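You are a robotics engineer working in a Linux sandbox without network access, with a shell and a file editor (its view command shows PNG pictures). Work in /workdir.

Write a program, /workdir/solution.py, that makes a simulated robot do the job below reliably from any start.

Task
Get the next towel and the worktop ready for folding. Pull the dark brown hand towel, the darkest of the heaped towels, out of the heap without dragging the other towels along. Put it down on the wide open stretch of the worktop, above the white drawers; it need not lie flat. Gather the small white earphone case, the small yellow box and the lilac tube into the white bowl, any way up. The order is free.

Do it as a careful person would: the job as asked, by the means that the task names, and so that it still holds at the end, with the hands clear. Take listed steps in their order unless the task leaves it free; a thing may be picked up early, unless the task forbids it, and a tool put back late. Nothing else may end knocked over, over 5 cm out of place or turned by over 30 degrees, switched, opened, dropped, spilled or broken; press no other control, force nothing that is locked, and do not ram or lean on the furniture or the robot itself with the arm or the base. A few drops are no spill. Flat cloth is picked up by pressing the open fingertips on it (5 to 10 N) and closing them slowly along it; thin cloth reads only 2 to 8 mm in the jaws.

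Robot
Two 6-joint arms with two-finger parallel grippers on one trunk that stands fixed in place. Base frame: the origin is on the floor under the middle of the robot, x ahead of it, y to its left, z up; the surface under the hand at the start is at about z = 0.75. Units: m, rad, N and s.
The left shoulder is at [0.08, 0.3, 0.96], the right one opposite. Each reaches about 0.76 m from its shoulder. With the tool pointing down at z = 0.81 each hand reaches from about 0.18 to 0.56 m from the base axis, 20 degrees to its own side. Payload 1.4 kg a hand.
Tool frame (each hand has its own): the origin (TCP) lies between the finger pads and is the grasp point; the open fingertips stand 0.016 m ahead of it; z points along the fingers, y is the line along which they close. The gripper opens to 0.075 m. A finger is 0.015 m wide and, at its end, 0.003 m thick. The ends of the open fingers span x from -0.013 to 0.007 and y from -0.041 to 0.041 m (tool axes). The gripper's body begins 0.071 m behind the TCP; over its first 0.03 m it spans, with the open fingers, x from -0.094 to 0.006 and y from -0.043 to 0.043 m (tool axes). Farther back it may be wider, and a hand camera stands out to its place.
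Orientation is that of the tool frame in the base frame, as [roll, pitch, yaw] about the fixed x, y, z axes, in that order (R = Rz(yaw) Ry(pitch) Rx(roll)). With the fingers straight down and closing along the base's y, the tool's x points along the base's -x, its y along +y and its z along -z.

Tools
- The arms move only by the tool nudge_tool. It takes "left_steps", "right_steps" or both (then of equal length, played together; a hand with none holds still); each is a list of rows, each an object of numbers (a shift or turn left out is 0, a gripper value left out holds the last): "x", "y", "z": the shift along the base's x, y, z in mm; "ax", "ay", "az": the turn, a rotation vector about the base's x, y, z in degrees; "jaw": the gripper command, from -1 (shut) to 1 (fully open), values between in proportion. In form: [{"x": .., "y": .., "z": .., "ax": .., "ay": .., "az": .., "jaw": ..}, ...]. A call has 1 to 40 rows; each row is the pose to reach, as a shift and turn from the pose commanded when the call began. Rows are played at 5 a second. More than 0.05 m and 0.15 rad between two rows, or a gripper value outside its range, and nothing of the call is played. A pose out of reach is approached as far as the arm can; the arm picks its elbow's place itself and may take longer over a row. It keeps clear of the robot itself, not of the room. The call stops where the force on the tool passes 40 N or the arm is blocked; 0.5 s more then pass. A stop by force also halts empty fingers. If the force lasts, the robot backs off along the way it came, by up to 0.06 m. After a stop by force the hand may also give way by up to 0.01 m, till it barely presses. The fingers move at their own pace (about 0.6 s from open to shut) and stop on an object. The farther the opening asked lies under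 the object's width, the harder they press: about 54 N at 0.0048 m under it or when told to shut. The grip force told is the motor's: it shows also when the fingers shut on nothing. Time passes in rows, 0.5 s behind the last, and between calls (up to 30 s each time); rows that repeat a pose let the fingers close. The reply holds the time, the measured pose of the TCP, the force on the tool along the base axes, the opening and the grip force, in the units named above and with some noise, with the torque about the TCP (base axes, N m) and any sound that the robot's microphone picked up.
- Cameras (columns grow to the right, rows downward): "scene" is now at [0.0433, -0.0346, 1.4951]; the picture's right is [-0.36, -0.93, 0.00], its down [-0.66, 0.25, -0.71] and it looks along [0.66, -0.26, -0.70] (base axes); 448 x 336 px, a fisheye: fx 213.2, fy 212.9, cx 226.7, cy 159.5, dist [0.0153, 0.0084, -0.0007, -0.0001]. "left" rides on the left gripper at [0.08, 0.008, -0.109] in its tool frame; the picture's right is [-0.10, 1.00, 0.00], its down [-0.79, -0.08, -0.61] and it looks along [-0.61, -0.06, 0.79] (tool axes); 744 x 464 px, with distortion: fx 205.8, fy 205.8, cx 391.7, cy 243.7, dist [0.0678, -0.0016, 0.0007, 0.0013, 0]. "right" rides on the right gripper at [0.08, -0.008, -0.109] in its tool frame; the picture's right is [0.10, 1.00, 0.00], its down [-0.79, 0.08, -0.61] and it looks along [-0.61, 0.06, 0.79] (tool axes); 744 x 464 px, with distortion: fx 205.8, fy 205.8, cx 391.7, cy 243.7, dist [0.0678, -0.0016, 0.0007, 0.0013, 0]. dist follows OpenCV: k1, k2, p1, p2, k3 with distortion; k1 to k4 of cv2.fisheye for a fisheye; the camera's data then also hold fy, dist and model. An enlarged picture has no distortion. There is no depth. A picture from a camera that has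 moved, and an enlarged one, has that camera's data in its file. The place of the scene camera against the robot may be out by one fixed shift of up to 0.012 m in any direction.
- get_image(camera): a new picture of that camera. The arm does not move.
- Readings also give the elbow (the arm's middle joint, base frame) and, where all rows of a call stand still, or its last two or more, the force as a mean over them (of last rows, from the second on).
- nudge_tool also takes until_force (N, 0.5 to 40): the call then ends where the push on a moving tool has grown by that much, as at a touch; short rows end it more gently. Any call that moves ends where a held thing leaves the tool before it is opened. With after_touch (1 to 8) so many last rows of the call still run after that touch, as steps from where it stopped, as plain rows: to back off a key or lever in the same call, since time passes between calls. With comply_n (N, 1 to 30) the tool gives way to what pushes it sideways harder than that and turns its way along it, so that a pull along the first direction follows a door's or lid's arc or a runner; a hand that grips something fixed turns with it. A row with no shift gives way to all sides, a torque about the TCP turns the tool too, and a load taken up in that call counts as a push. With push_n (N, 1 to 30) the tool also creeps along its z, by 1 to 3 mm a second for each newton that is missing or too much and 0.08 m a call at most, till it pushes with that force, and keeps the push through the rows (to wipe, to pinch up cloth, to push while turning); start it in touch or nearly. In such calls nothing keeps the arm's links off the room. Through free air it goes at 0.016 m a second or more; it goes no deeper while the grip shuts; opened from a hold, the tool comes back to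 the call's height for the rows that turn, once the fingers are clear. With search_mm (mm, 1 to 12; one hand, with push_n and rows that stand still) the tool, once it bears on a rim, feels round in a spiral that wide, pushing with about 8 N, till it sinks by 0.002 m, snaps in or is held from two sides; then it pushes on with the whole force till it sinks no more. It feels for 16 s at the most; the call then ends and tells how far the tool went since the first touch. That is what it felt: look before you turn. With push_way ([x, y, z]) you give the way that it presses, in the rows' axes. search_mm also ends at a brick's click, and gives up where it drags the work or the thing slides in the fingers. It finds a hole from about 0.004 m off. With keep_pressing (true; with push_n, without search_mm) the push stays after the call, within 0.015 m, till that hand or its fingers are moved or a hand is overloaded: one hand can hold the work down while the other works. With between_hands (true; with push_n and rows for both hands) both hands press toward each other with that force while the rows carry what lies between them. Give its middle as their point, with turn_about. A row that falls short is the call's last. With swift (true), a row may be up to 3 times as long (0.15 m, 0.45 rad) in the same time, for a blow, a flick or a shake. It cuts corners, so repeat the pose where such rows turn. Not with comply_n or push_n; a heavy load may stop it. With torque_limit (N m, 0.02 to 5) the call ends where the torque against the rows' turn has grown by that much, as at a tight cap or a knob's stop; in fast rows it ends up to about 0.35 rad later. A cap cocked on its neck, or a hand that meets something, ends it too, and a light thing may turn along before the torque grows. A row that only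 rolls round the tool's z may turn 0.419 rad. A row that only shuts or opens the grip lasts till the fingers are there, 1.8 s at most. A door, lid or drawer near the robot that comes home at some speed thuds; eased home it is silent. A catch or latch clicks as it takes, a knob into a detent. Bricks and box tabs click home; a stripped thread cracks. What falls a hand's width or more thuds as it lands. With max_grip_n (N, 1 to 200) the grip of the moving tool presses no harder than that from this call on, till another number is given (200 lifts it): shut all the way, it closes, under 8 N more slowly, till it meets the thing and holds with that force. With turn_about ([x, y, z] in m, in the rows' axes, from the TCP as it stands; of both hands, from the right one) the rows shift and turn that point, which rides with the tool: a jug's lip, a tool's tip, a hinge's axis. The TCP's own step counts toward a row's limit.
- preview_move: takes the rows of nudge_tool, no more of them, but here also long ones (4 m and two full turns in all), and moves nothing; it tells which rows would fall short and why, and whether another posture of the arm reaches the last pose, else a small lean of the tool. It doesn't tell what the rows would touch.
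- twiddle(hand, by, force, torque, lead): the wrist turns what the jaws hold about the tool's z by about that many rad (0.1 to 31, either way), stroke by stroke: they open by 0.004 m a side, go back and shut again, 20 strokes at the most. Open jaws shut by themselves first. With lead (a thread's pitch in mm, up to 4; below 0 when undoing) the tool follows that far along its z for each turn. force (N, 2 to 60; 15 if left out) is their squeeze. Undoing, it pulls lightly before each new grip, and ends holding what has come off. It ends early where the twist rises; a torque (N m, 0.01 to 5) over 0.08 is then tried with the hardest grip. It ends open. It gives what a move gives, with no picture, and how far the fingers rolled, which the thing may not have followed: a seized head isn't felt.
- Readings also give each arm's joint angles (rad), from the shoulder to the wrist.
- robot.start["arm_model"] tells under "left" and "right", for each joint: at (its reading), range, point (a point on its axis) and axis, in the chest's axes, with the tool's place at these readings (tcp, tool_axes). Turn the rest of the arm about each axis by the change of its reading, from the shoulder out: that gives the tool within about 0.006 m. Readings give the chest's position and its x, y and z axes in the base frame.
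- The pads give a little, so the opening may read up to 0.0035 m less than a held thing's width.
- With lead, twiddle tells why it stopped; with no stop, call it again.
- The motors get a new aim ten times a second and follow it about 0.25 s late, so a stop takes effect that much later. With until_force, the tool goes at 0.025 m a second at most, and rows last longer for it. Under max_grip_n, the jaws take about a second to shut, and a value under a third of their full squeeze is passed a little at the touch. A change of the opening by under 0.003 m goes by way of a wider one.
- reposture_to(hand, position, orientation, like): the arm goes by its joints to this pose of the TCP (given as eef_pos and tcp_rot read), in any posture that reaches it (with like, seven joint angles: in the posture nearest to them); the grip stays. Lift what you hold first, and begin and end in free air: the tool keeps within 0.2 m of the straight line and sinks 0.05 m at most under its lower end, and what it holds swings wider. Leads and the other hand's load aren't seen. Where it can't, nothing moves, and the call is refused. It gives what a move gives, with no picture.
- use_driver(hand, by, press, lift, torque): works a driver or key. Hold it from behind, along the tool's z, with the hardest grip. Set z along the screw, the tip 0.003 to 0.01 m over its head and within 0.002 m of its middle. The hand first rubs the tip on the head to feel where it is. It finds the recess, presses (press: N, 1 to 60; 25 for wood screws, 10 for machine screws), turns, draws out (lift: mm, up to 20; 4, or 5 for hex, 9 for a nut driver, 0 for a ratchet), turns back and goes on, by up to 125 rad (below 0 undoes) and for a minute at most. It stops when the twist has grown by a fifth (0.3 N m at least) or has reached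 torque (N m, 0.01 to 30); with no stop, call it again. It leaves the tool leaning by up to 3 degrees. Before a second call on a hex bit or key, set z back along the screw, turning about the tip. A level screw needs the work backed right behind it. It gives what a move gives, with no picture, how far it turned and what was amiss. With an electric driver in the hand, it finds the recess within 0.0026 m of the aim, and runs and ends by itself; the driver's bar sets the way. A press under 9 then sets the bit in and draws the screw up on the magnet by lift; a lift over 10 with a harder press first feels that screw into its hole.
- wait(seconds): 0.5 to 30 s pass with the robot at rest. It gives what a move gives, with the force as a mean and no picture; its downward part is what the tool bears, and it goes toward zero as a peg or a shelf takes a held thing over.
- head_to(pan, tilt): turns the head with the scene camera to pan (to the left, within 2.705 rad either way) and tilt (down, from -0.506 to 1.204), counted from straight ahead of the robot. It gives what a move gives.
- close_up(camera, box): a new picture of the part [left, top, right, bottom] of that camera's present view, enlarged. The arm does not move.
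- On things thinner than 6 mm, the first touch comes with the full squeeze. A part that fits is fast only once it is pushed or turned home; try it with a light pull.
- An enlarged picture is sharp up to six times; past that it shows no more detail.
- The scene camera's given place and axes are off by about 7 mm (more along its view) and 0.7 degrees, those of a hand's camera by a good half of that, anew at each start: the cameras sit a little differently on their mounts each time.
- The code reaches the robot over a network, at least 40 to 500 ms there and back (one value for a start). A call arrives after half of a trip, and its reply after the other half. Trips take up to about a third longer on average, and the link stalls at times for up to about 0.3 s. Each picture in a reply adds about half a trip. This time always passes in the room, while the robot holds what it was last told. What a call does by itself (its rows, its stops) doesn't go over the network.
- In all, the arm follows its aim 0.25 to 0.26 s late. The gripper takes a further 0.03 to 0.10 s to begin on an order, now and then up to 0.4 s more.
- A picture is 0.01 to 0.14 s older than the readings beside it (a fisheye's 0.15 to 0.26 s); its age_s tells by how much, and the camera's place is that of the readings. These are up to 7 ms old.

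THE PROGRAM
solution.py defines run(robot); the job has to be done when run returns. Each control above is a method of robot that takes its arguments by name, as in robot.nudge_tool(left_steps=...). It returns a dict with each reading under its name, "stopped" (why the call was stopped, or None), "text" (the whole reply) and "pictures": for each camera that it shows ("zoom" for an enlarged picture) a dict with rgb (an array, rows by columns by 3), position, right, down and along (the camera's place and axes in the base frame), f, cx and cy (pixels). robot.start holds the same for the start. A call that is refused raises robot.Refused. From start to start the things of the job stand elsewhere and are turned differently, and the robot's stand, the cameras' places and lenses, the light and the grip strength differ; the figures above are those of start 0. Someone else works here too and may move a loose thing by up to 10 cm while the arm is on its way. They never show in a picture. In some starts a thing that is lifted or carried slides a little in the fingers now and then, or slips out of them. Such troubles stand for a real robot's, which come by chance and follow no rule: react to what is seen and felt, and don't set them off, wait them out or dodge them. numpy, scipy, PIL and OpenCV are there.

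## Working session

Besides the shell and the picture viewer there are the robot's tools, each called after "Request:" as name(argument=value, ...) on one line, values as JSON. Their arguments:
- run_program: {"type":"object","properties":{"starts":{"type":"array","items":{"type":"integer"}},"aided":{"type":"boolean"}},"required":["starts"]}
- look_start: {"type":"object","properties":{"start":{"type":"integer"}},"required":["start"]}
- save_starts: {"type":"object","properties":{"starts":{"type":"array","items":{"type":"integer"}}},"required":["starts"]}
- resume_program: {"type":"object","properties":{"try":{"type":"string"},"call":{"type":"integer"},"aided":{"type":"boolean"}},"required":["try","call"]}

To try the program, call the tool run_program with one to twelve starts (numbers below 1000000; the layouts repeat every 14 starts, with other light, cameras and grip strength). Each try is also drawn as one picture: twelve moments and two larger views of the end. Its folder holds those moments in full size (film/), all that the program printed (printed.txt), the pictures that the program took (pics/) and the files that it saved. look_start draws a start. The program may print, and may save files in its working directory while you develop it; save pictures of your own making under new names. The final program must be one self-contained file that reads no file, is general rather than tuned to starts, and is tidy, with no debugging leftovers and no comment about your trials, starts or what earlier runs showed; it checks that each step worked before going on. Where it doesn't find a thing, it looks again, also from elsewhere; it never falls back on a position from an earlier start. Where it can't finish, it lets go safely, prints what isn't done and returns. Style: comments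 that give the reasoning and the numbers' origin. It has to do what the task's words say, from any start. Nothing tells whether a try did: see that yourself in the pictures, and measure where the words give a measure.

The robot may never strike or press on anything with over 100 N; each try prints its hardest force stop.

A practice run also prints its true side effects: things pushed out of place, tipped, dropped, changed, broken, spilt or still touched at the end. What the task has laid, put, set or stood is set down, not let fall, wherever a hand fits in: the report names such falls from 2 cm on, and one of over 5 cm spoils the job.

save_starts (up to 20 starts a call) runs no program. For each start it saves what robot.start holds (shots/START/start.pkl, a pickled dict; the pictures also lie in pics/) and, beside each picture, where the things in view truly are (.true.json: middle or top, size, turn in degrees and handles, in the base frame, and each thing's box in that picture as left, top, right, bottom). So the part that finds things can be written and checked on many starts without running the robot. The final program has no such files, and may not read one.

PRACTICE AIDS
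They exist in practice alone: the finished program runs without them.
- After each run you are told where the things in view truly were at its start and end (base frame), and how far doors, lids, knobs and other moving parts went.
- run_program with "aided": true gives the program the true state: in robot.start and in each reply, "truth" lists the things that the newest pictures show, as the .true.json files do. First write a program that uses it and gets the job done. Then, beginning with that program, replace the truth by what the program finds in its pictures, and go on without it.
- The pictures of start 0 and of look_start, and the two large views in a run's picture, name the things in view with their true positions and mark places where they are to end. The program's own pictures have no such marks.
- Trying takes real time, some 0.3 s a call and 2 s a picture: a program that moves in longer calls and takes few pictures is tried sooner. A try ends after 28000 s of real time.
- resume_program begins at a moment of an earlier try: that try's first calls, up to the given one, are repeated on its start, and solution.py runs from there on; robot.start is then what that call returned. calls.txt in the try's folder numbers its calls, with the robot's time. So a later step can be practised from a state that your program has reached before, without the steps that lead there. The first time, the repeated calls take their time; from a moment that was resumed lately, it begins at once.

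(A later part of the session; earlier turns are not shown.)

Request:
run_program(starts=[4,46,60,74,29,30,33,35,36,37,40,41], aided=true)

```text
start 4: the program ran to its end; ended at 150 s after 112 calls; force stops 0; side effects: none; picture: runs/011_start4/film.png
truly, at the start (base frame, m): dark brown hand towel middle [0.738, -0.401, 0.763], its own corners [[0.821, -0.534, 0.753], [0.536, -0.434, 0.754], [0.586, -0.484, 0.754], [0.799, -0.559, 0.759]], 27% lying open; folding top top [0.6, 0.11, 0.75], turned -90.0 degrees; white earphone case middle [0.369, 0.077, 0.763], turned -94.0 degrees; white bowl middle [0.34, 0.253, 0.781], turned -16.0 degrees; yellow plaster box middle [0.293, 0.108, 0.763], turned 79.0 degrees; lilac hand cream tube middle [0.466, 0.031, 0.758], turned 61.0 degrees; top white drawer unit drawer middle [0.419, -0.02, 0.639], slid to 0.0 (shut 0.0, open 0.475)
truly, at the end (base frame, m): dark brown hand towel middle [0.633, -0.012, 0.78], its own corners [[0.587, -0.045, 0.754], [0.57, 0.039, 0.753], [0.561, -0.061, 0.753], [0.663, -0.029, 0.753]], 20% lying open; folding top top [0.6, 0.11, 0.75], turned -90.0 degrees; white earphone case middle [0.338, 0.23, 0.774], turned -17.0 degrees; white bowl middle [0.34, 0.253, 0.781], turned -16.0 degrees; yellow plaster box middle [0.346, 0.27, 0.772], turned 79.0 degrees; lilac hand cream tube middle [0.365, 0.273, 0.795], turned 79.0 degrees; clear box lid middle [0.303, -0.738, 0.833], turned to -0.0 degrees (shut 0.0, open 100.0); black brush case middle [0.308, -0.66, 0.788], turned -90.0 degrees; lilac face cloth middle [-0.109, -0.801, 0.753], its own corners [[-0.273, -0.651, 0.753], [-0.259, -0.953, 0.753], [0.045, -0.945, 0.753], [0.031, -0.643, 0.753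]], 100% lying open; grey make-up box middle [0.308, -0.724, 0.786], turned -90.0 degrees; clear storage box middle [0.305, -0.738, 0.79], turned -90.0 degrees; sponge middle [0.1, -0.9, 0.766]; face towel carton middle [0.311, -0.802, 0.789], turned -90.0 degrees; trolley castor middle [0.557, 0.583, 0.778], turned to 0.0 degrees (shut 0.0, open 360.0); trolley wheel middle [0.552, 0.583, 0.765], turned to 0.0 degrees (shut 0.0, open 360.0)
truly, parts that move: top white drawer unit drawer slides from 0 (shut) to 475 (open) mm: 0 at the start, 0 to 0 on the way, 0 at the end; clear box lid turns from 0 (shut) to 100 (open) degrees: -0 at the start, -0 to -0 on the way, -0 at the end; trolley castor turns from 0 (shut) to 360 (open) degrees: 0 at the start, 0 to 0 on the way, 0 at the end; trolley wheel turns from 0 (shut) to 360 (open) degrees: 0 at the start, 0 to 0 on the way, 0 at the end; left arm of the rose gold glasses turns from 0 (shut) to 90 (open) degrees: 0.5 at the start, 0.5 to 0.6 on the way, 0.6 at the end
Done.

start 46: the program ran to its end; ended at 184 s after 141 calls; force stops 0; side effects: none; picture: runs/011_start46/film.png
truly, at the start (base frame, m): dark brown hand towel middle [0.738, -0.401, 0.763], its own corners [[0.821, -0.534, 0.753], [0.536, -0.434, 0.754], [0.586, -0.484, 0.754], [0.799, -0.559, 0.759]], 27% lying open; folding top top [0.6, 0.11, 0.75], turned -90.0 degrees; white earphone case middle [0.369, 0.077, 0.763], turned -94.0 degrees; white bowl middle [0.34, 0.253, 0.781], turned -16.0 degrees; yellow plaster box middle [0.293, 0.108, 0.763], turned 79.0 degrees; lilac hand cream tube middle [0.466, 0.031, 0.758], turned 61.0 degrees
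truly, at the end (base frame, m): dark brown hand towel middle [0.598, -0.031, 0.781], its own corners [[0.606, -0.068, 0.766], [0.563, 0.125, 0.754], [0.466, -0.01, 0.755], [0.661, -0.115, 0.754]], 20% lying open; folding top top [0.6, 0.11, 0.75], turned -90.0 degrees; white earphone case middle [0.344, 0.271, 0.77], turned -15.0 degrees; white bowl middle [0.34, 0.253, 0.781], turned -16.0 degrees; yellow plaster box middle [0.338, 0.233, 0.773], turned 81.0 degrees; lilac hand cream tube middle [0.336, 0.235, 0.794], turned -99.0 degrees; clear box lid middle [0.303, -0.738, 0.833], turned to -0.0 degrees (shut 0.0, open 100.0); black brush case middle [0.308, -0.66, 0.788], turned -90.0 degrees; lilac face cloth middle [-0.109, -0.801, 0.753], its own corners [[-0.273, -0.651, 0.753], [-0.259, -0.953, 0.753], [0.045, -0.945, 0.753], [0.031, -0.643, 0.753]], 100% lying open; grey make-up box middle [0.308, -0.724, 0.786], turned -90.0 degrees; clear storage box middle [0.305, -0.738, 0.79], turned -90.0 degrees; sponge middle [0.1, -0.9, 0.766]; face towel carton middle [0.311, -0.802, 0.789], turned -90.0 degrees; trolley castor middle [0.557, 0.583, 0.778], turned to 0.0 degrees (shut 0.0, open 360.0); trolley wheel middle [0.552, 0.583, 0.765], turned to 0.0 degrees (shut 0.0, open 360.0)
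truly, parts that move: clear box lid turns from 0 (shut) to 100 (open) degrees: -0 at the start, -0 to -0 on the way, -0 at the end; trolley castor turns from 0 (shut) to 360 (open) degrees: 0 at the start, 0 to 0 on the way, 0 at the end; trolley wheel turns from 0 (shut) to 360 (open) degrees: 0 at the start, 0 to 0 on the way, 0 at the end; left arm of the rose gold glasses turns from 0 (shut) to 90 (open) degrees: 0.5 at the start, 0.5 to 0.6 on the way, 0.6 at the end
lilac tube: stopped in row 1 (left hand): the held thing left the tool; the commanded pose is now the measured one
Done.

start 60: the program ran to its end; ended at 206 s after 129 calls; force stops 0; side effects: none; picture: runs/011_start60/film.png
truly, at the start (base frame, m): dark brown hand towel middle [0.738, -0.401, 0.763], its own corners [[0.821, -0.534, 0.753], [0.536, -0.434, 0.754], [0.586, -0.484, 0.754], [0.799, -0.559, 0.759]], 27% lying open; folding top top [0.6, 0.11, 0.75], turned -90.0 degrees; white earphone case middle [0.369, 0.077, 0.763], turned -94.0 degrees; white bowl middle [0.34, 0.253, 0.781], turned -16.0 degrees; yellow plaster box middle [0.293, 0.108, 0.763], turned 79.0 degrees; lilac hand cream tube middle [0.466, 0.031, 0.758], turned 61.0 degrees
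truly, at the end (base frame, m): dark brown hand towel middle [0.64, -0.011, 0.775], its own corners [[0.547, -0.022, 0.753], [0.581, 0.057, 0.754], [0.534, -0.087, 0.753], [0.614, -0.029, 0.753]], 19% lying open; folding top top [0.6, 0.11, 0.75], turned -90.0 degrees; white earphone case middle [0.343, 0.228, 0.775], turned -12.0 degrees; white bowl middle [0.34, 0.253, 0.781], turned -16.0 degrees; yellow plaster box middle [0.347, 0.27, 0.773], turned 80.0 degrees; lilac hand cream tube middle [0.369, 0.268, 0.795], turned 78.0 degrees; clear box lid middle [0.303, -0.738, 0.833], turned to -0.0 degrees (shut 0.0, open 100.0); black brush case middle [0.308, -0.66, 0.788], turned -90.0 degrees; lilac face cloth middle [-0.109, -0.801, 0.753], its own corners [[-0.273, -0.651, 0.753], [-0.259, -0.953, 0.753], [0.045, -0.945, 0.753], [0.031, -0.643, 0.753]], 100% lying open; grey make-up box middle [0.308, -0.724, 0.786], turned -90.0 degrees; clear storage box middle [0.305, -0.738, 0.79], turned -90.0 degrees; sponge middle [0.1, -0.9, 0.766]; face towel carton middle [0.311, -0.802, 0.789], turned -90.0 degrees; trolley castor middle [0.557, 0.583, 0.778], turned to 0.0 degrees (shut 0.0, open 360.0); trolley wheel middle [0.552, 0.583, 0.765], turned to 0.0 degrees (shut 0.0, open 360.0)
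truly, parts that move: clear box lid turns from 0 (shut) to 100 (open) degrees: -0 at the start, -0 to -0 on the way, -0 at the end; trolley castor turns from 0 (shut) to 360 (open) degrees: 0 at the start, 0 to 0 on the way, 0 at the end; trolley wheel turns from 0 (shut) to 360 (open) degrees: 0 at the start, 0 to 0 on the way, 0 at the end; left arm of the rose gold glasses turns from 0 (shut) to 90 (open) degrees: 0.5 at the start, 0.5 to 0.6 on the way, 0.6 at the end; black chest top drawer slides from 0 (shut) to 280 (open) mm: 0 at the start, 0 to 0 on the way, 0 at the end
lilac tube: it is not in the fingers
Done.

start 74: the program ran to its end; ended at 155 s after 116 calls; force stops 0; side effects: none; picture: runs/011_start74/film.png
truly, at the start (base frame, m): dark brown hand towel middle [0.738, -0.401, 0.763], its own corners [[0.821, -0.534, 0.753], [0.536, -0.434, 0.754], [0.586, -0.484, 0.754], [0.799, -0.559, 0.759]], 27% lying open; folding top top [0.6, 0.11, 0.75], turned -90.0 degrees; white earphone case middle [0.369, 0.077, 0.763], turned -94.0 degrees; white bowl middle [0.34, 0.253, 0.781], turned -16.0 degrees; yellow plaster box middle [0.293, 0.108, 0.763], turned 79.0 degrees; lilac hand cream tube middle [0.466, 0.031, 0.758], turned 61.0 degrees
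truly, at the end (base frame, m): dark brown hand towel middle [0.623, 0.012, 0.788], its own corners [[0.587, -0.035, 0.753], [0.514, 0.076, 0.768], [0.555, 0.021, 0.753], [0.657, -0.015, 0.753]], 16% lying open; folding top top [0.6, 0.11, 0.75], turned -90.0 degrees; white earphone case middle [0.318, 0.271, 0.774], turned -134.0 degrees; white bowl middle [0.34, 0.253, 0.781], turned -16.0 degrees; yellow plaster box middle [0.352, 0.245, 0.77], turned 150.0 degrees; lilac hand cream tube middle [0.353, 0.236, 0.791], turned 148.0 degrees; clear box lid middle [0.303, -0.738, 0.833], turned to -0.0 degrees (shut 0.0, open 100.0); black brush case middle [0.308, -0.66, 0.788], turned -90.0 degrees; lilac face cloth middle [-0.109, -0.801, 0.753], its own corners [[-0.273, -0.651, 0.753], [-0.259, -0.953, 0.753], [0.045, -0.945, 0.753], [0.031, -0.643, 0.753]], 100% lying open; grey make-up box middle [0.308, -0.724, 0.786], turned -90.0 degrees; clear storage box middle [0.305, -0.738, 0.79], turned -90.0 degrees; sponge middle [0.1, -0.9, 0.766]; face towel carton middle [0.311, -0.802, 0.789], turned -90.0 degrees; trolley castor middle [0.557, 0.583, 0.778], turned to 0.0 degrees (shut 0.0, open 360.0); trolley wheel middle [0.552, 0.583, 0.765], turned to 0.0 degrees (shut 0.0, open 360.0)
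truly, parts that move: clear box lid turns from 0 (shut) to 100 (open) degrees: -0 at the start, -0 to -0 on the way, -0 at the end; trolley castor turns from 0 (shut) to 360 (open) degrees: 0 at the start, 0 to 0 on the way, 0 at the end; trolley wheel turns from 0 (shut) to 360 (open) degrees: 0 at the start, 0 to 0 on the way, 0 at the end; left arm of the rose gold glasses turns from 0 (shut) to 90 (open) degrees: 0.5 at the start, 0.5 to 0.6 on the way, 0.6 at the end
solution.py:643: RuntimeWarning: invalid value encountered in arccos
  pitch = np.arccos(-pose.axes[2, 2]) if pose else np.inf
Done.

start 29: the program ran to its end; ended at 129 s after 112 calls; force stops 0; side effects: none; picture: runs/011_start29/film.png
truly, at the start (base frame, m): dark brown hand towel middle [0.38, -0.735, 0.763], its own corners [[0.344, -0.887, 0.753], [0.214, -0.615, 0.754], [0.214, -0.685, 0.754], [0.312, -0.89, 0.759]], 27% lying open; folding top top [0.644, -0.276, 0.75], turned -135.0 degrees; white earphone case middle [0.38, -0.197, 0.763], turned 174.0 degrees; white bowl middle [0.556, 0.002, 0.781], turned -138.0 degrees; yellow plaster box middle [0.444, -0.16, 0.763], turned 71.0 degrees; lilac hand cream tube middle [0.329, -0.117, 0.758], turned 102.0 degrees; slate grey hand towel middle [0.242, -0.699, 0.816], its own corners [[0.383, -0.777, 0.837], [0.122, -0.541, 0.735], [0.052, -0.669, 0.819], [0.264, -0.922, 0.753]], 26% lying open; top white drawer unit drawer middle [0.424, -0.24, 0.639], slid to 0.0 (shut 0.0, open 0.475)
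truly, at the end (base frame, m): dark brown hand towel middle [0.609, -0.378, 0.784], its own corners [[0.697, -0.451, 0.754], [0.587, -0.274, 0.753], [0.552, -0.364, 0.753], [0.719, -0.431, 0.753]], 20% lying open; folding top top [0.644, -0.276, 0.75], turned -135.0 degrees; white earphone case middle [0.543, 0.014, 0.77], turned -144.0 degrees; white bowl middle [0.554, 0.002, 0.781], turned -138.0 degrees; yellow plaster box middle [0.562, -0.025, 0.775], turned 105.0 degrees; lilac hand cream tube middle [0.527, -0.003, 0.792], turned 139.0 degrees; black brush case middle [-0.107, -0.614, 0.788], turned -135.0 degrees; clear box lid middle [-0.166, -0.666, 0.833], turned to -0.0 degrees (shut 0.0, open 100.0); grey make-up box middle [-0.153, -0.659, 0.786], turned -135.0 degrees; slate grey hand towel middle [0.25, -0.69, 0.804], its own corners [[0.401, -0.749, 0.816], [0.122, -0.54, 0.735], [0.051, -0.669, 0.819], [0.273, -0.905, 0.753]], 26% lying open; clear storage box middle [-0.165, -0.667, 0.79], turned -135.0 degrees; dark mauve bath towel middle [0.224, -0.754, 0.782], its own corners [[0.486, -0.739, 0.754], [0.0, -0.757, 0.753], [0.014, -0.664, 0.808], [0.45, -0.679, 0.826]], 12% lying open; face towel carton middle [-0.206, -0.716, 0.789], turned -135.0 degrees; mauve grey bath towel middle [0.196, -0.848, 0.815], its own corners [[0.449, -0.794, 0.754], [-0.023, -0.707, 0.811], [-0.04, -0.791, 0.814], [0.45, -0.812, 0.83]], 13% lying open; black hair clip middle [-0.116, -0.873, 0.758], turned -151.0 degrees; black lipstick middle [0.099, -0.97, 0.825], turned -35.0 degrees
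truly, parts that move: top white drawer unit drawer slides from 0 (shut) to 475 (open) mm: 0 at the start, 0 to 0 on the way, 0 at the end; clear box lid turns from 0 (shut) to 100 (open) degrees: -0 at the start, -0 to -0 on the way, -0 at the end; second white drawer unit drawer slides from 0 (shut) to 475 (open) mm: -0 at the start, -0 to -0 on the way, -0 at the end; third white drawer unit drawer slides from 0 (shut) to 475 (open) mm: 0 at the start, 0 to 0 on the way, 0 at the end; trolley castor turns from 0 (shut) to 360 (open) degrees: 0 at the start, 0 to 0 on the way, 0 at the end; trolley wheel turns from 0 (shut) to 360 (open) degrees: 0 at the start, 0 to 0 on the way, 0 at the end; right white cupboard door turns from 0 (shut) to 108 (open) degrees: 0 at the start, 0 to 0 on the way, 0 at the end; pale blue case lid turns from 0 (shut) to 100 (open) degrees: -0 at the start, -0 to -0 on the way, -0 at the end
Done.

start 30: the program ran to its end; ended at 165 s after 115 calls; force stops 0; side effects: none; picture: runs/011_start30/film.png
truly, at the start (base frame, m): dark brown hand towel middle [0.274, -0.77, 0.763], its own corners [[0.238, -0.922, 0.753], [0.108, -0.651, 0.754], [0.108, -0.721, 0.754], [0.205, -0.925, 0.759]], 27% lying open; folding top top [0.537, -0.311, 0.75], turned -135.0 degrees; white earphone case middle [0.234, -0.282, 0.763], turned -80.0 degrees; white bowl middle [0.485, 0.067, 0.781], turned 85.0 degrees; yellow plaster box middle [0.353, -0.076, 0.763], turned 140.0 degrees; lilac hand cream tube middle [0.457, -0.178, 0.758], turned 129.0 degrees; top white drawer unit drawer middle [0.318, -0.275, 0.639], slid to 0.0 (shut 0.0, open 0.475)
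truly, at the end (base frame, m): dark brown hand towel middle [0.623, -0.385, 0.777], its own corners [[0.664, -0.41, 0.753], [0.556, -0.325, 0.753], [0.551, -0.405, 0.753], [0.709, -0.398, 0.753]], 20% lying open; folding top top [0.537, -0.311, 0.75], turned -135.0 degrees; white earphone case middle [0.476, 0.083, 0.773], turned -143.0 degrees; white bowl middle [0.485, 0.067, 0.781], turned 85.0 degrees; yellow plaster box middle [0.505, 0.053, 0.774], turned 137.0 degrees; lilac hand cream tube middle [0.464, 0.068, 0.793], turned 133.0 degrees; slate grey hand towel middle [0.143, -0.726, 0.805], its own corners [[0.291, -0.784, 0.816], [0.015, -0.576, 0.735], [-0.055, -0.705, 0.819], [0.167, -0.938, 0.753]], 26% lying open; dark mauve bath towel middle [0.116, -0.789, 0.783], its own corners [[0.374, -0.763, 0.754], [-0.107, -0.792, 0.753], [-0.092, -0.699, 0.808], [0.338, -0.712, 0.826]], 12% lying open; black brush case middle [-0.213, -0.649, 0.788], turned -135.0 degrees; mauve grey bath towel middle [0.089, -0.883, 0.814], its own corners [[0.338, -0.821, 0.755], [-0.13, -0.743, 0.811], [-0.146, -0.826, 0.814], [0.343, -0.844, 0.831]], 13% lying open; clear box lid middle [-0.272, -0.701, 0.833], turned to -0.0 degrees (shut 0.0, open 100.0); grey make-up box middle [-0.259, -0.694, 0.786], turned -135.0 degrees; clear storage box middle [-0.271, -0.702, 0.79], turned -135.0 degrees; face towel carton middle [-0.312, -0.752, 0.789], turned -135.0 degrees
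truly, parts that move: top white drawer unit drawer slides from 0 (shut) to 475 (open) mm: 0 at the start, 0 to 0 on the way, 0 at the end; clear box lid turns from 0 (shut) to 100 (open) degrees: -0 at the start, -0 to -0 on the way, -0 at the end; second white drawer unit drawer slides from 0 (shut) to 475 (open) mm: -0 at the start, -0 to -0 on the way, -0 at the end; third white drawer unit drawer slides from 0 (shut) to 475 (open) mm: 0 at the start, 0 to 0 on the way, 0 at the end; trolley castor turns from 0 (shut) to 360 (open) degrees: 0 at the start, 0 to 0 on the way, 0 at the end; trolley wheel turns from 0 (shut) to 360 (open) degrees: 0 at the start, 0 to 0 on the way, 0 at the end; right white cupboard door turns from 0 (shut) to 108 (open) degrees: 0 at the start, 0 to 0 on the way, 0 at the end; left arm of the rose gold glasses turns from 0 (shut) to 90 (open) degrees: 0.5 at the start, 0.5 to 0.6 on the way, 0.6 at the end
Done.

start 33: the program ran to its end; ended at 261 s after 246 calls; force stops 0; side effects: none; picture: runs/011_start33/film.png
truly, at the start (base frame, m): dark brown hand towel middle [0.274, -0.77, 0.763], its own corners [[0.238, -0.922, 0.753], [0.108, -0.651, 0.754], [0.108, -0.721, 0.754], [0.205, -0.925, 0.759]], 27% lying open; folding top top [0.537, -0.311, 0.75], turned -135.0 degrees; white earphone case middle [0.248, -0.134, 0.763], turned 66.0 degrees; white bowl middle [0.494, 0.084, 0.781], turned -142.0 degrees; yellow plaster box middle [0.334, -0.095, 0.763], turned 169.0 degrees; lilac hand cream tube middle [0.408, -0.261, 0.758], turned -147.0 degrees; top white drawer unit drawer middle [0.318, -0.275, 0.639], slid to 0.0 (shut 0.0, open 0.475)
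truly, at the end (base frame, m): dark brown hand towel middle [0.619, -0.388, 0.776], its own corners [[0.664, -0.286, 0.754], [0.579, -0.283, 0.795], [0.476, -0.38, 0.781], [0.519, -0.438, 0.754]], 22% lying open; folding top top [0.537, -0.311, 0.75], turned -135.0 degrees; white earphone case middle [0.505, 0.08, 0.77], turned 36.0 degrees; white bowl middle [0.494, 0.084, 0.781], turned -142.0 degrees; yellow plaster box middle [0.477, 0.101, 0.773], turned 128.0 degrees; lilac hand cream tube middle [0.462, 0.077, 0.792], turned -44.0 degrees; slate grey hand towel middle [0.144, -0.726, 0.803], its own corners [[0.295, -0.786, 0.815], [0.015, -0.576, 0.735], [-0.055, -0.705, 0.819], [0.166, -0.941, 0.753]], 26% lying open; dark mauve bath towel middle [0.117, -0.79, 0.782], its own corners [[0.379, -0.776, 0.754], [-0.107, -0.792, 0.753], [-0.092, -0.699, 0.808], [0.346, -0.715, 0.817]], 12% lying open; black brush case middle [-0.213, -0.649, 0.788], turned -135.0 degrees; mauve grey bath towel middle [0.089, -0.884, 0.815], its own corners [[0.339, -0.826, 0.754], [-0.129, -0.743, 0.811], [-0.147, -0.826, 0.813], [0.343, -0.846, 0.833]], 13% lying open; clear box lid middle [-0.272, -0.701, 0.833], turned to -0.0 degrees (shut 0.0, open 100.0); grey make-up box middle [-0.259, -0.694, 0.786], turned -135.0 degrees; clear storage box middle [-0.271, -0.702, 0.79], turned -135.0 degrees
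truly, parts that move: top white drawer unit drawer slides from 0 (shut) to 475 (open) mm: 0 at the start, 0 to 0 on the way, 0 at the end; clear box lid turns from 0 (shut) to 100 (open) degrees: -0 at the start, -0 to -0 on the way, -0 at the end; second white drawer unit drawer slides from 0 (shut) to 475 (open) mm: -0 at the start, -0 to -0 on the way, -0 at the end; third white drawer unit drawer slides from 0 (shut) to 475 (open) mm: 0 at the start, 0 to 0 on the way, 0 at the end; trolley castor turns from 0 (shut) to 360 (open) degrees: 0 at the start, 0 to 0 on the way, 0 at the end; trolley wheel turns from 0 (shut) to 360 (open) degrees: 0 at the start, 0 to 0 on the way, 0 at the end; right white cupboard door turns from 0 (shut) to 108 (open) degrees: 0 at the start, 0 to 0 on the way, 0 at the end; left arm of the rose gold glasses turns from 0 (shut) to 90 (open) degrees: 0.5 at the start, 0.5 to 1.2 on the way, 1.2 at the end
white earphone case: the white earphone case does not lie still
solution.py:643: RuntimeWarning: invalid value encountered in arccos
  pitch = np.arccos(-pose.axes[2, 2]) if pose else np.inf
brown towel: the right arm fell short
brown towel: the right arm fell short
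brown towel: the right arm fell short
Done.

start 35: the program ran to its end; ended at 157 s after 129 calls; force stops 0; side effects: none; picture: runs/011_start35/film.png
truly, at the start (base frame, m): dark brown hand towel middle [0.345, -0.77, 0.763], its own corners [[0.309, -0.922, 0.753], [0.178, -0.651, 0.754], [0.178, -0.721, 0.754], [0.276, -0.925, 0.759]], 27% lying open; folding top top [0.608, -0.311, 0.75], turned -135.0 degrees; white earphone case middle [0.344, -0.177, 0.763], turned -49.0 degrees; white bowl middle [0.53, 0.065, 0.781], turned -146.0 degrees; yellow plaster box middle [0.388, -0.05, 0.763], turned 98.0 degrees; lilac hand cream tube middle [0.47, -0.182, 0.758], turned -49.0 degrees; top white drawer unit drawer middle [0.388, -0.275, 0.639], slid to 0.0 (shut 0.0, open 0.475)
truly, at the end (base frame, m): dark brown hand towel middle [0.639, -0.345, 0.781], its own corners [[0.748, -0.272, 0.754], [0.587, -0.356, 0.753], [0.605, -0.419, 0.753], [0.709, -0.348, 0.753]], 18% lying open; folding top top [0.608, -0.311, 0.75], turned -135.0 degrees; white earphone case middle [0.535, 0.094, 0.777], turned 38.0 degrees; white bowl middle [0.53, 0.065, 0.781], turned -146.0 degrees; yellow plaster box middle [0.541, 0.041, 0.775], turned 86.0 degrees; lilac hand cream tube middle [0.506, 0.071, 0.788], turned -49.0 degrees; black brush case middle [-0.143, -0.649, 0.788], turned -135.0 degrees; slate grey hand towel middle [0.215, -0.725, 0.804], its own corners [[0.366, -0.782, 0.815], [0.086, -0.576, 0.735], [0.015, -0.705, 0.819], [0.238, -0.939, 0.753]], 26% lying open; clear box lid middle [-0.201, -0.701, 0.833], turned to -0.0 degrees (shut 0.0, open 100.0); dark mauve bath towel middle [0.188, -0.789, 0.783], its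 own corners [[0.45, -0.774, 0.754], [-0.036, -0.792, 0.753], [-0.022, -0.699, 0.808], [0.416, -0.713, 0.823]], 12% lying open; grey make-up box middle [-0.188, -0.694, 0.786], turned -135.0 degrees; clear storage box middle [-0.2, -0.702, 0.79], turned -135.0 degrees; mauve grey bath towel middle [0.16, -0.883, 0.815], its own corners [[0.411, -0.825, 0.754], [-0.059, -0.743, 0.811], [-0.076, -0.826, 0.814], [0.414, -0.845, 0.831]], 13% lying open; face towel carton middle [-0.241, -0.752, 0.789], turned -135.0 degrees
truly, parts that move: top white drawer unit drawer slides from 0 (shut) to 475 (open) mm: 0 at the start, 0 to 0 on the way, 0 at the end; clear box lid turns from 0 (shut) to 100 (open) degrees: -0 at the start, -0 to -0 on the way, -0 at the end; second white drawer unit drawer slides from 0 (shut) to 475 (open) mm: -0 at the start, -0 to -0 on the way, -0 at the end; third white drawer unit drawer slides from 0 (shut) to 475 (open) mm: 0 at the start, 0 to 0 on the way, 0 at the end; trolley castor turns from 0 (shut) to 360 (open) degrees: 0 at the start, 0 to 0 on the way, 0 at the end; trolley wheel turns from 0 (shut) to 360 (open) degrees: 0 at the start, 0 to 0 on the way, 0 at the end; right white cupboard door turns from 0 (shut) to 108 (open) degrees: 0 at the start, 0 to 0 on the way, 0 at the end; left arm of the rose gold glasses turns from 0 (shut) to 90 (open) degrees: 0.5 at the start, 0.5 to 0.6 on the way, 0.6 at the end
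Done.

start 36: the program ran to its end; ended at 171 s after 122 calls; force stops 0; side effects: none; picture: runs/011_start36/film.png
truly, at the start (base frame, m): dark brown hand towel middle [0.309, -0.735, 0.763], its own corners [[0.274, -0.887, 0.753], [0.143, -0.615, 0.754], [0.143, -0.685, 0.754], [0.241, -0.89, 0.759]], 27% lying open; folding top top [0.573, -0.276, 0.75], turned -135.0 degrees; white earphone case middle [0.3, -0.171, 0.763], turned 60.0 degrees; white bowl middle [0.481, 0.03, 0.781], turned 47.0 degrees; yellow plaster box middle [0.374, -0.064, 0.763], turned -139.0 degrees; lilac hand cream tube middle [0.391, -0.184, 0.758], turned -147.0 degrees; top white drawer unit drawer middle [0.353, -0.24, 0.639], slid to 0.0 (shut 0.0, open 0.475); slate grey hand towel middle [0.172, -0.699, 0.816], its own corners [[0.312, -0.777, 0.837], [0.051, -0.541, 0.735], [-0.019, -0.669, 0.819], [0.194, -0.922, 0.753]], 26% lying open
truly, at the end (base frame, m): dark brown hand towel middle [0.627, -0.388, 0.779], its own corners [[0.694, -0.434, 0.753], [0.642, -0.288, 0.754], [0.589, -0.369, 0.753], [0.728, -0.437, 0.758]], 20% lying open; folding top top [0.573, -0.276, 0.75], turned -135.0 degrees; white earphone case middle [0.472, 0.042, 0.77], turned 39.0 degrees; white bowl middle [0.483, 0.028, 0.781], turned 49.0 degrees; yellow plaster box middle [0.498, 0.009, 0.787], turned -124.0 degrees; lilac hand cream tube middle [0.448, 0.024, 0.791], turned -37.0 degrees; slate grey hand towel middle [0.178, -0.689, 0.804], its own corners [[0.329, -0.747, 0.815], [0.049, -0.541, 0.734], [-0.02, -0.67, 0.819], [0.202, -0.904, 0.753]], 26% lying open; dark mauve bath towel middle [0.152, -0.753, 0.783], its own corners [[0.413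, -0.73, 0.754], [-0.071, -0.757, 0.753], [-0.057, -0.664, 0.808], [0.375, -0.677, 0.828]], 12% lying open; black brush case middle [-0.178, -0.614, 0.788], turned -135.0 degrees; mauve grey bath towel middle [0.125, -0.848, 0.815], its own corners [[0.375, -0.789, 0.754], [-0.094, -0.707, 0.811], [-0.111, -0.791, 0.814], [0.379, -0.81, 0.829]], 13% lying open; clear box lid middle [-0.237, -0.666, 0.833], turned to -0.0 degrees (shut 0.0, open 100.0); grey make-up box middle [-0.223, -0.659, 0.786], turned -135.0 degrees; clear storage box middle [-0.235, -0.667, 0.79], turned -135.0 degrees; face towel carton middle [-0.276, -0.716, 0.789], turned -135.0 degrees; black lipstick middle [0.028, -0.97, 0.825], turned -35.0 degrees; black hair clip middle [-0.187, -0.873, 0.758], turned -151.0 degrees
truly, parts that move: top white drawer unit drawer slides from 0 (shut) to 475 (open) mm: 0 at the start, 0 to 0 on the way, 0 at the end; clear box lid turns from 0 (shut) to 100 (open) degrees: -0 at the start, -0 to -0 on the way, -0 at the end; second white drawer unit drawer slides from 0 (shut) to 475 (open) mm: -0 at the start, -0 to -0 on the way, -0 at the end; third white drawer unit drawer slides from 0 (shut) to 475 (open) mm: 0 at the start, 0 to 0 on the way, 0 at the end; trolley castor turns from 0 (shut) to 360 (open) degrees: 0 at the start, 0 to 0 on the way, 0 at the end; trolley wheel turns from 0 (shut) to 360 (open) degrees: 0 at the start, 0 to 0 on the way, 0 at the end; right white cupboard door turns from 0 (shut) to 108 (open) degrees: 0 at the start, 0 to 0 on the way, 0 at the end; left arm of the rose gold glasses turns from 0 (shut) to 90 (open) degrees: 0.5 at the start, 0.5 to 0.6 on the way, 0.6 at the end
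Done.

start 37: the program ran to its end; ended at 142 s after 125 calls; force stops 0; side effects: none; picture: runs/011_start37/film.png
truly, at the start (base frame, m): dark brown hand towel middle [0.309, -0.735, 0.763], its own corners [[0.274, -0.887, 0.753], [0.143, -0.615, 0.754], [0.143, -0.685, 0.754], [0.241, -0.89, 0.759]], 27% lying open; folding top top [0.573, -0.276, 0.75], turned -135.0 degrees; white earphone case middle [0.249, -0.222, 0.763], turned -42.0 degrees; white bowl middle [0.511, 0.038, 0.781], turned -175.0 degrees; yellow plaster box middle [0.361, -0.047, 0.763], turned -117.0 degrees; lilac hand cream tube middle [0.306, -0.156, 0.758], turned 167.0 degrees; top white drawer unit drawer middle [0.353, -0.24, 0.639], slid to 0.0 (shut 0.0, open 0.475); slate grey hand towel middle [0.172, -0.699, 0.816], its own corners [[0.312, -0.777, 0.837], [0.051, -0.541, 0.735], [-0.019, -0.669, 0.819], [0.194, -0.922, 0.753]], 26% lying open
truly, at the end (base frame, m): dark brown hand towel middle [0.621, -0.358, 0.78], its own corners [[0.681, -0.404, 0.753], [0.614, -0.255, 0.754], [0.564, -0.346, 0.753], [0.728, -0.402, 0.754]], 20% lying open; folding top top [0.573, -0.276, 0.75], turned -135.0 degrees; white earphone case middle [0.497, 0.059, 0.775], turned 20.0 degrees; white bowl middle [0.511, 0.038, 0.781], turned -175.0 degrees; yellow plaster box middle [0.519, 0.017, 0.774], turned -87.0 degrees; lilac hand cream tube middle [0.504, 0.011, 0.793], turned -169.0 degrees; slate grey hand towel middle [0.177, -0.69, 0.804], its own corners [[0.327, -0.748, 0.816], [0.049, -0.542, 0.733], [-0.02, -0.67, 0.819], [0.202, -0.904, 0.753]], 26% lying open; dark mauve bath towel middle [0.151, -0.754, 0.783], its own corners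 [[0.409, -0.726, 0.754], [-0.071, -0.757, 0.753], [-0.057, -0.664, 0.808], [0.373, -0.676, 0.826]], 12% lying open; black brush case middle [-0.178, -0.614, 0.788], turned -135.0 degrees; mauve grey bath towel middle [0.125, -0.848, 0.814], its own corners [[0.373, -0.788, 0.754], [-0.094, -0.707, 0.811], [-0.111, -0.791, 0.813], [0.378, -0.808, 0.829]], 13% lying open; clear box lid middle [-0.237, -0.666, 0.833], turned to -0.0 degrees (shut 0.0, open 100.0); grey make-up box middle [-0.223, -0.659, 0.786], turned -135.0 degrees; clear storage box middle [-0.235, -0.667, 0.79], turned -135.0 degrees; face towel carton middle [-0.276, -0.716, 0.789], turned -135.0 degrees; black lipstick middle [0.028, -0.97, 0.825], turned -35.0 degrees; black hair clip middle [-0.187, -0.873, 0.758], turned -151.0 degrees
truly, parts that move: top white drawer unit drawer slides from 0 (shut) to 475 (open) mm: 0 at the start, 0 to 0 on the way, 0 at the end; clear box lid turns from 0 (shut) to 100 (open) degrees: -0 at the start, -0 to -0 on the way, -0 at the end; second white drawer unit drawer slides from 0 (shut) to 475 (open) mm: -0 at the start, -0 to -0 on the way, -0 at the end; third white drawer unit drawer slides from 0 (shut) to 475 (open) mm: 0 at the start, 0 to 0 on the way, 0 at the end; trolley castor turns from 0 (shut) to 360 (open) degrees: 0 at the start, 0 to 0 on the way, 0 at the end; trolley wheel turns from 0 (shut) to 360 (open) degrees: 0 at the start, 0 to 0 on the way, 0 at the end; right white cupboard door turns from 0 (shut) to 108 (open) degrees: 0 at the start, 0 to 0 on the way, 0 at the end; left arm of the silver glasses turns from 0 (shut) to 90 (open) degrees: 0.5 at the start, 0.5 to 0.6 on the way, 0.6 at the end
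Done.

start 40: the program ran to its end; ended at 157 s after 138 calls; force stops 0; side effects: none; picture: runs/011_start40/film.png
truly, at the start (base frame, m): dark brown hand towel middle [0.309, -0.735, 0.763], its own corners [[0.274, -0.887, 0.753], [0.143, -0.615, 0.754], [0.143, -0.685, 0.754], [0.241, -0.89, 0.759]], 27% lying open; folding top top [0.573, -0.276, 0.75], turned -135.0 degrees; white earphone case middle [0.391, -0.107, 0.763], turned 41.0 degrees; white bowl middle [0.52, 0.151, 0.781], turned -58.0 degrees; yellow plaster box middle [0.336, -0.057, 0.763], turned 147.0 degrees; lilac hand cream tube middle [0.508, -0.115, 0.758], turned 22.0 degrees; top white drawer unit drawer middle [0.353, -0.24, 0.639], slid to 0.0 (shut 0.0, open 0.475)
truly, at the end (base frame, m): dark brown hand towel middle [0.651, -0.317, 0.783], its own corners [[0.693, -0.374, 0.754], [0.635, -0.222, 0.754], [0.61, -0.309, 0.754], [0.727, -0.373, 0.755]], 21% lying open; white earphone case middle [0.534, 0.138, 0.77], turned 45.0 degrees; white bowl middle [0.521, 0.151, 0.781], turned -58.0 degrees; yellow plaster box middle [0.511, 0.174, 0.773], turned -69.0 degrees; lilac hand cream tube middle [0.502, 0.144, 0.786], turned 135.0 degrees; slate grey hand towel middle [0.179, -0.69, 0.804], its own corners [[0.33, -0.75, 0.816], [0.051, -0.541, 0.735], [-0.02, -0.67, 0.819], [0.202, -0.905, 0.753]], 26% lying open; dark mauve bath towel middle [0.153, -0.754, 0.783], its own corners [[0.414, -0.74, 0.754], [-0.071, -0.757, 0.753], [-0.057, -0.664, 0.808], [0.378, -0.68, 0.826]], 12% lying open; black brush case middle [-0.178, -0.614, 0.788], turned -135.0 degrees; mauve grey bath towel middle [0.125, -0.848, 0.815], its own corners [[0.376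, -0.793, 0.754], [-0.094, -0.707, 0.811], [-0.111, -0.791, 0.814], [0.379, -0.811, 0.831]], 13% lying open; clear box lid middle [-0.237, -0.666, 0.833], turned to -0.0 degrees (shut 0.0, open 100.0); grey make-up box middle [-0.223, -0.659, 0.786], turned -135.0 degrees; clear storage box middle [-0.235, -0.667, 0.79], turned -135.0 degrees; face towel carton middle [-0.276, -0.716, 0.789], turned -135.0 degrees; black lipstick middle [0.028, -0.97, 0.825], turned -35.0 degrees; black hair clip middle [-0.187, -0.873, 0.758], turned -151.0 degrees; blue tub lid middle [0.021, -0.993, 0.814], turned -135.0 degrees
truly, parts that move: top white drawer unit drawer slides from 0 (shut) to 475 (open) mm: 0 at the start, 0 to 0 on the way, 0 at the end; clear box lid turns from 0 (shut) to 100 (open) degrees: -0 at the start, -0 to -0 on the way, -0 at the end; second white drawer unit drawer slides from 0 (shut) to 475 (open) mm: -0 at the start, -0 to -0 on the way, -0 at the end; third white drawer unit drawer slides from 0 (shut) to 475 (open) mm: 0 at the start, 0 to 0 on the way, 0 at the end; trolley castor turns from 0 (shut) to 360 (open) degrees: 0 at the start, 0 to 0 on the way, 0 at the end; trolley wheel turns from 0 (shut) to 360 (open) degrees: 0 at the start, 0 to 0 on the way, 0 at the end; right white cupboard door turns from 0 (shut) to 108 (open) degrees: 0 at the start, 0 to 0 on the way, 0 at the end; left arm of the rose gold glasses turns from 0 (shut) to 90 (open) degrees: 0.5 at the start, 0.5 to 0.6 on the way, 0.6 at the end
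Done.

start 41: the program ran to its end; ended at 149 s after 119 calls; force stops 0; side effects: none; picture: runs/011_start41/film.png
truly, at the start (base frame, m): dark brown hand towel middle [0.274, -0.77, 0.763], its own corners [[0.238, -0.922, 0.753], [0.107, -0.651, 0.754], [0.108, -0.721, 0.754], [0.205, -0.925, 0.759]], 27% lying open; folding top top [0.537, -0.311, 0.75], turned -135.0 degrees; white earphone case middle [0.319, -0.066, 0.763], turned 61.0 degrees; white bowl middle [0.506, 0.062, 0.781], turned 68.0 degrees; yellow plaster box middle [0.308, -0.165, 0.763], turned 118.0 degrees; lilac hand cream tube middle [0.442, -0.22, 0.758], turned 7.0 degrees; top white drawer unit drawer middle [0.318, -0.275, 0.639], slid to 0.0 (shut 0.0, open 0.475)
truly, at the end (base frame, m): dark brown hand towel middle [0.599, -0.404, 0.781], its own corners [[0.607, -0.476, 0.764], [0.608, -0.271, 0.753], [0.617, -0.326, 0.753], [0.462, -0.486, 0.754]], 21% lying open; folding top top [0.537, -0.311, 0.75], turned -135.0 degrees; white earphone case middle [0.496, 0.05, 0.77], turned 135.0 degrees; white bowl middle [0.506, 0.062, 0.781], turned 69.0 degrees; yellow plaster box middle [0.489, 0.04, 0.797], turned 134.0 degrees; lilac hand cream tube middle [0.484, 0.091, 0.773], turned 130.0 degrees; slate grey hand towel middle [0.141, -0.722, 0.804], its own corners [[0.29, -0.777, 0.816], [0.01, -0.579, 0.73], [-0.055, -0.705, 0.819], [0.167, -0.939, 0.753]], 26% lying open; dark mauve bath towel middle [0.116, -0.787, 0.783], its own corners [[0.372, -0.757, 0.754], [-0.107, -0.792, 0.753], [-0.092, -0.699, 0.808], [0.336, -0.706, 0.824]], 12% lying open; black brush case middle [-0.214, -0.649, 0.788], turned -135.0 degrees; mauve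 grey bath towel middle [0.089, -0.882, 0.814], its own corners [[0.341, -0.826, 0.754], [-0.13, -0.743, 0.811], [-0.147, -0.826, 0.814], [0.343, -0.842, 0.826]], 13% lying open; clear box lid middle [-0.272, -0.701, 0.833], turned to -0.0 degrees (shut 0.0, open 100.0); grey make-up box middle [-0.259, -0.694, 0.786], turned -135.0 degrees; clear storage box middle [-0.271, -0.702, 0.79], turned -135.0 degrees; face towel carton middle [-0.312, -0.752, 0.789], turned -135.0 degrees; black lipstick middle [-0.007, -1.006, 0.825], turned -35.0 degrees
truly, parts that move: top white drawer unit drawer slides from 0 (shut) to 475 (open) mm: 0 at the start, 0 to 0 on the way, 0 at the end; clear box lid turns from 0 (shut) to 100 (open) degrees: -0 at the start, -0 to -0 on the way, -0 at the end; second white drawer unit drawer slides from 0 (shut) to 475 (open) mm: -0 at the start, -0 to -0 on the way, -0 at the end; trolley castor turns from 0 (shut) to 360 (open) degrees: 0 at the start, 0 to 0 on the way, 0 at the end; trolley wheel turns from 0 (shut) to 360 (open) degrees: 0 at the start, 0 to 0 on the way, 0 at the end; third white drawer unit drawer slides from 0 (shut) to 475 (open) mm: 0 at the start, 0 to 0 on the way, 0 at the end; right white cupboard door turns from 0 (shut) to 108 (open) degrees: 0 at the start, 0 to 0 on the way, 0 at the end; left arm of the rose gold glasses turns from 0 (shut) to 90 (open) degrees: 0.5 at the start, 0.5 to 0.6 on the way, 0.6 at the end
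Done.
```

```bash
cd /workdir && grep -v "plan_release" runs/011_start33/log.txt | sed 's/\[(.*)\]//' | sed -n '1,75p' | cut -c1-210
```

```text
[   0.0 r    0]       TRUTH dark brown hand towel [0.274, -0.77, 0.763] yaw None tilt None
[   0.0 r    0]       TRUTH white earphone case [0.248, -0.134, 0.763] yaw 66.0 tilt 0
[   0.0 r    0]       TRUTH white bowl [0.494, 0.084, 0.781] yaw -142.0 tilt 0
[   0.0 r    0]       TRUTH yellow plaster box [0.334, -0.095, 0.763] yaw 169.0 tilt 0
[   0.0 r    0]       TRUTH lilac hand cream tube [0.408, -0.261, 0.758] yaw -147.0 tilt 0
[   3.5 r    4] #2 right 14 rows at [ 0.038 -0.596  1.021] w 0.0751 g 0.1 F [0.6, 4.5, -3.9]  
[   3.5 r    4]       TRUTH slate grey hand towel [0.136, -0.734, 0.816] yaw None tilt None
[   3.5 r    4]       TRUTH dark mauve bath towel [0.106, -0.804, 0.792] yaw None tilt None
[   3.5 r    4]       TRUTH mauve grey bath towel [0.081, -0.887, 0.827] yaw None tilt None
[   5.4 r    6] #4 left 6 rows at [0.239 0.449 1.022] w 0.0751 g 0.1 F [4.5, 1.9, 2.9]  
[   6.7 r    8] #5 head_to {'pan': -0.1, 'tilt': 0.95}
[   6.7 r   10] #6 close_up {'camera': 'scene', 'box': [117, 50, 337, 270]}
[   6.7 r   13] find_bowl pic [0.35 0.  ] 0.500 -> ([0.501 0.091], 0.751, 0.903)
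[   6.7 r   15] find_thing pic case [0.35 0.  ] 0.500 ([0.501 0.091], 0.751, 0.903) -> ([ 0.248 -0.138], 1.204, 1.200)
[   6.7 r   16] find_thing pic box [0.35 0.  ] 0.500 ([0.501 0.091], 0.751, 0.903) -> ([ 0.338 -0.1  ], 1.414, 0.928)
[   6.7 r   16] find_thing pic tube [0.35 0.  ] 0.500 ([0.501 0.091], 0.751, 0.903) -> ([ 0.419 -0.276], 2.094, 0.912)
[   6.7 r   16] plan_grasp right case ([ 0.248 -0.138], 1.204, 1.200) ([0.501 0.091], 0.751, 0.903)  None -> (P([ 0.248 -0.138  0.767] lean 10 hd 69), 1.204, case, 0.065, 0.365)
[   6.7 r   16] plan_grasp left case ([ 0.248 -0.138], 1.204, 1.200) ([0.501 0.091], 0.751, 0.903)  None -> (P([ 0.248 -0.138  0.767] lean 30 hd -111), 4.346, case, 0.065, 0.391)
[   6.7 r   16] plan_grasp right case ([ 0.248 -0.138], 1.204, 1.200) ([0.501 0.091], 0.751, 0.903)  None -> (P([ 0.248 -0.138  0.767] lean 10 hd 69), 1.204, case, 0.065, 0.365)
[  12.0 r   20] #7 right 1 rows at [ 0.038 -0.597  1.021] w 0.065 g 0.1 F [0.0, 2.2, -0.9]  
[  16.7 r   27] #9 right 20 rows at [ 0.309 -0.218  0.907] w 0.065 g 0.0 F [-0.6, -0.4, -1.3]  
[  18.2 r   29] #11 right 4 rows at [ 0.248 -0.14   0.886] w 0.065 g 0.1 F [3.1, 1.7, -0.2]  
[  18.2 r   32] #12 get_image {'camera': 'right'}
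[  18.2 r   32] find_thing pic case [ 0.248 -0.138] 0.130 ([0.501 0.091], 0.751, 0.903) -> ([ 0.251 -0.106], 1.257, 0.855)
[  18.2 r   32] find_thing pic box [ 0.338 -0.1  ] 0.040 ([0.501 0.091], 0.751, 0.903) -> None
[  18.2 r   32] plan_grasp right case ([ 0.251 -0.106], 1.257, 0.855) ([0.501 0.091], 0.751, 0.903)  arr -> (P([ 0.251 -0.106  0.767] lean 10 hd 72), 1.257, case, 0.065, 0.405)
[  19.7 r   34] #14 right 1 rows at [ 0.251 -0.11   0.887] w 0.065 g 0.1 F [-3.7, -4.7, -1.4]  
[  19.7 r   35] #15 get_image {'camera': 'right'}
[  19.7 r   36] find_thing pic case [ 0.251 -0.106] 0.130 ([0.501 0.091], 0.751, 0.903) -> ([ 0.248 -0.107], 1.047, 0.803)
[  19.7 r   36] find_thing pic box [ 0.338 -0.1  ] 0.040 ([0.501 0.091], 0.751, 0.903) -> ([ 0.342 -0.061], 1.361, 0.587)
[  19.7 r   36] plan_grasp right case ([ 0.248 -0.107], 1.047, 0.803) ([0.501 0.091], 0.751, 0.903)  arr -> (P([ 0.248 -0.107  0.766] lean 0 hd 60), 1.047, case, 0.065, 0.663)
[  22.0 r   38] #17 right 5 rows at [ 0.246 -0.11   0.822] w 0.065 g 0.1 F [0.2, -0.6, 0.7]  
[  22.0 r   40] #18 get_image {'camera': 'right'}
[  22.0 r   40] find_thing pic case [ 0.248 -0.107] 0.040 -> None
[  22.0 r   40] plan_grasp right case ([ 0.248 -0.107], 1.047, 0.803) ([0.501 0.091], 0.751, 0.903)  arr -> (P([ 0.248 -0.107  0.766] lean 0 hd 60), 1.047, case, 0.065, 0.445)
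[  23.8 r   42] #20 right 3 rows at [ 0.232 -0.125  0.886] w 0.065 g 0.1 F [1.1, -0.3, -2.1]  
[  24.7 r   44] #22 right 1 rows at [ 0.248 -0.109  0.887] w 0.065 g 0.0 F [-3.6, -3.8, -0.5]  
[  24.7 r   46] #23 get_image {'camera': 'right'}
[  24.7 r   46] find_thing pic case [ 0.248 -0.107] 0.130 ([0.501 0.091], 0.751, 0.903) -> ([ 0.244 -0.109], 1.152, 1.018)
[  24.7 r   46] find_thing pic box [ 0.342 -0.061] 0.040 ([0.501 0.091], 0.751, 0.903) -> None
[  24.7 r   46] plan_grasp right case ([ 0.244 -0.109], 1.152, 1.018) ([0.501 0.091], 0.751, 0.903)  arr -> (P([ 0.244 -0.109  0.766] lean 0 hd 66), 1.152, case, 0.065, 0.538)
[  27.0 r   48] #25 right 5 rows at [ 0.245 -0.109  0.824] w 0.065 g 0.0 F [-0.4, -0.2, 2.3]  
[  27.0 r   50] #26 get_image {'camera': 'right'}
[  27.0 r   50] find_thing pic case [ 0.244 -0.109] 0.040 -> None
[  27.0 r   50] plan_grasp right case ([ 0.244 -0.109], 1.152, 1.018) ([0.501 0.091], 0.751, 0.903)  arr -> (P([ 0.244 -0.109  0.766] lean 0 hd 66), 1.152, case, 0.065, 0.454)
[  28.8 r   52] #28 right 3 rows at [ 0.229 -0.127  0.885] w 0.065 g 0.0 F [0.1, -0.3, -2.6]  
[  29.7 r   54] #30 right 1 rows at [ 0.245 -0.11   0.886] w 0.065 g 0.1 F [-2.8, -4.7, -1.1]  
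[  29.7 r   56] #31 get_image {'camera': 'right'}
[  29.7 r   56] find_thing pic case [ 0.244 -0.109] 0.130 ([0.501 0.091], 0.751, 0.903) -> ([ 0.244 -0.109], 1.152, 0.947)
[  29.7 r   56] find_thing pic box [ 0.342 -0.061] 0.040 ([0.501 0.091], 0.751, 0.903) -> None
[  29.7 r   56] plan_grasp right case ([ 0.244 -0.109], 1.152, 0.947) ([0.501 0.091], 0.751, 0.903)  arr -> (P([ 0.244 -0.109  0.766] lean 0 hd 66), 1.152, case, 0.065, 0.454)
[  32.0 r   58] #33 right 5 rows at [ 0.246 -0.108  0.822] w 0.065 g 0.0 F [0.3, 0.0, 1.3]  
[  32.0 r   60] #34 get_image {'camera': 'right'}
[  32.0 r   60] find_thing pic case [ 0.244 -0.109] 0.040 -> None
[  32.0 r   60] plan_grasp right case ([ 0.244 -0.109], 1.152, 0.947) ([0.501 0.091], 0.751, 0.903)  arr -> (P([ 0.244 -0.109  0.766] lean 0 hd 66), 1.152, case, 0.065, 0.454)
[  33.7 r   62] #36 right 3 rows at [ 0.228 -0.127  0.885] w 0.065 g 0.1 F [0.7, 0.3, -2.5]  
[  34.6 r   63] #38 right 1 rows at [ 0.244 -0.111  0.885] w 0.065 g 0.1 F [-3.3, -4.8, -0.1]  
[  34.6 r   65] #39 get_image {'camera': 'right'}
[  34.6 r   66] find_thing pic case [ 0.244 -0.109] 0.130 ([0.501 0.091], 0.751, 0.903) -> ([ 0.244 -0.109], 1.152, 0.899)
[  34.6 r   66] find_thing pic box [ 0.342 -0.061] 0.040 ([0.501 0.091], 0.751, 0.903) -> None
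[  34.6 r   66] plan_grasp right case ([ 0.244 -0.109], 1.152, 0.899) ([0.501 0.091], 0.751, 0.903)  arr -> (P([ 0.244 -0.109  0.766] lean 0 hd 66), 1.152, case, 0.065, 0.454)
[  36.9 r   68] #41 right 5 rows at [ 0.245 -0.107  0.823] w 0.065 g 0.0 F [-1.1, -2.9, 1.8]  
[  36.9 r   70] #42 get_image {'camera': 'right'}
[  36.9 r   70] find_thing pic case [ 0.244 -0.109] 0.040 -> None
[  36.9 r   70] plan_grasp right case ([ 0.244 -0.109], 1.152, 0.899) ([0.501 0.091], 0.751, 0.903)  arr -> (P([ 0.244 -0.109  0.766] lean 0 hd 66), 1.152, case, 0.065, 0.454)
[  38.6 r   72] #44 right 3 rows at [ 0.228 -0.127  0.885] w 0.065 g 0.0 F [0.5, 0.5, -2.1]  
[  39.5 r   73] #46 right 1 rows at [ 0.243 -0.111  0.886] w 0.065 g 0.1 F [-2.7, -4.7, -0.7]  
[  39.5 r   75] #47 get_image {'camera': 'right'}
[  39.5 r   75] find_thing pic case [ 0.244 -0.109] 0.130 ([0.501 0.091], 0.751, 0.903) -> ([ 0.244 -0.108], 1.152, 0.909)
[  39.5 r   75] find_thing pic box [ 0.342 -0.061] 0.040 ([0.501 0.091], 0.751, 0.903) -> None
[  44.8 r   81] #49 right 20 rows at [ 0.155 -0.584  0.995] w 0.065 g 0.0 F [1.3, -3.7, 0.5]  
[  46.3 r   83] #51 right 4 rows at [ 0.036 -0.6    1.014] w 0.065 g 0.0 F [-1.2, -4.1, 0.4]  
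[  47.4 r   84] #52 head_to {'pan': -0.1, 'tilt': 0.95}
[  47.4 r   86] #53 close_up {'camera': 'scene', 'box': [117, 50, 337, 270]}
[  47.4 r   88] find_bowl pic [0.35 0.  ] 0.500 -> ([0.504 0.088], 0.750, 0.801)
```

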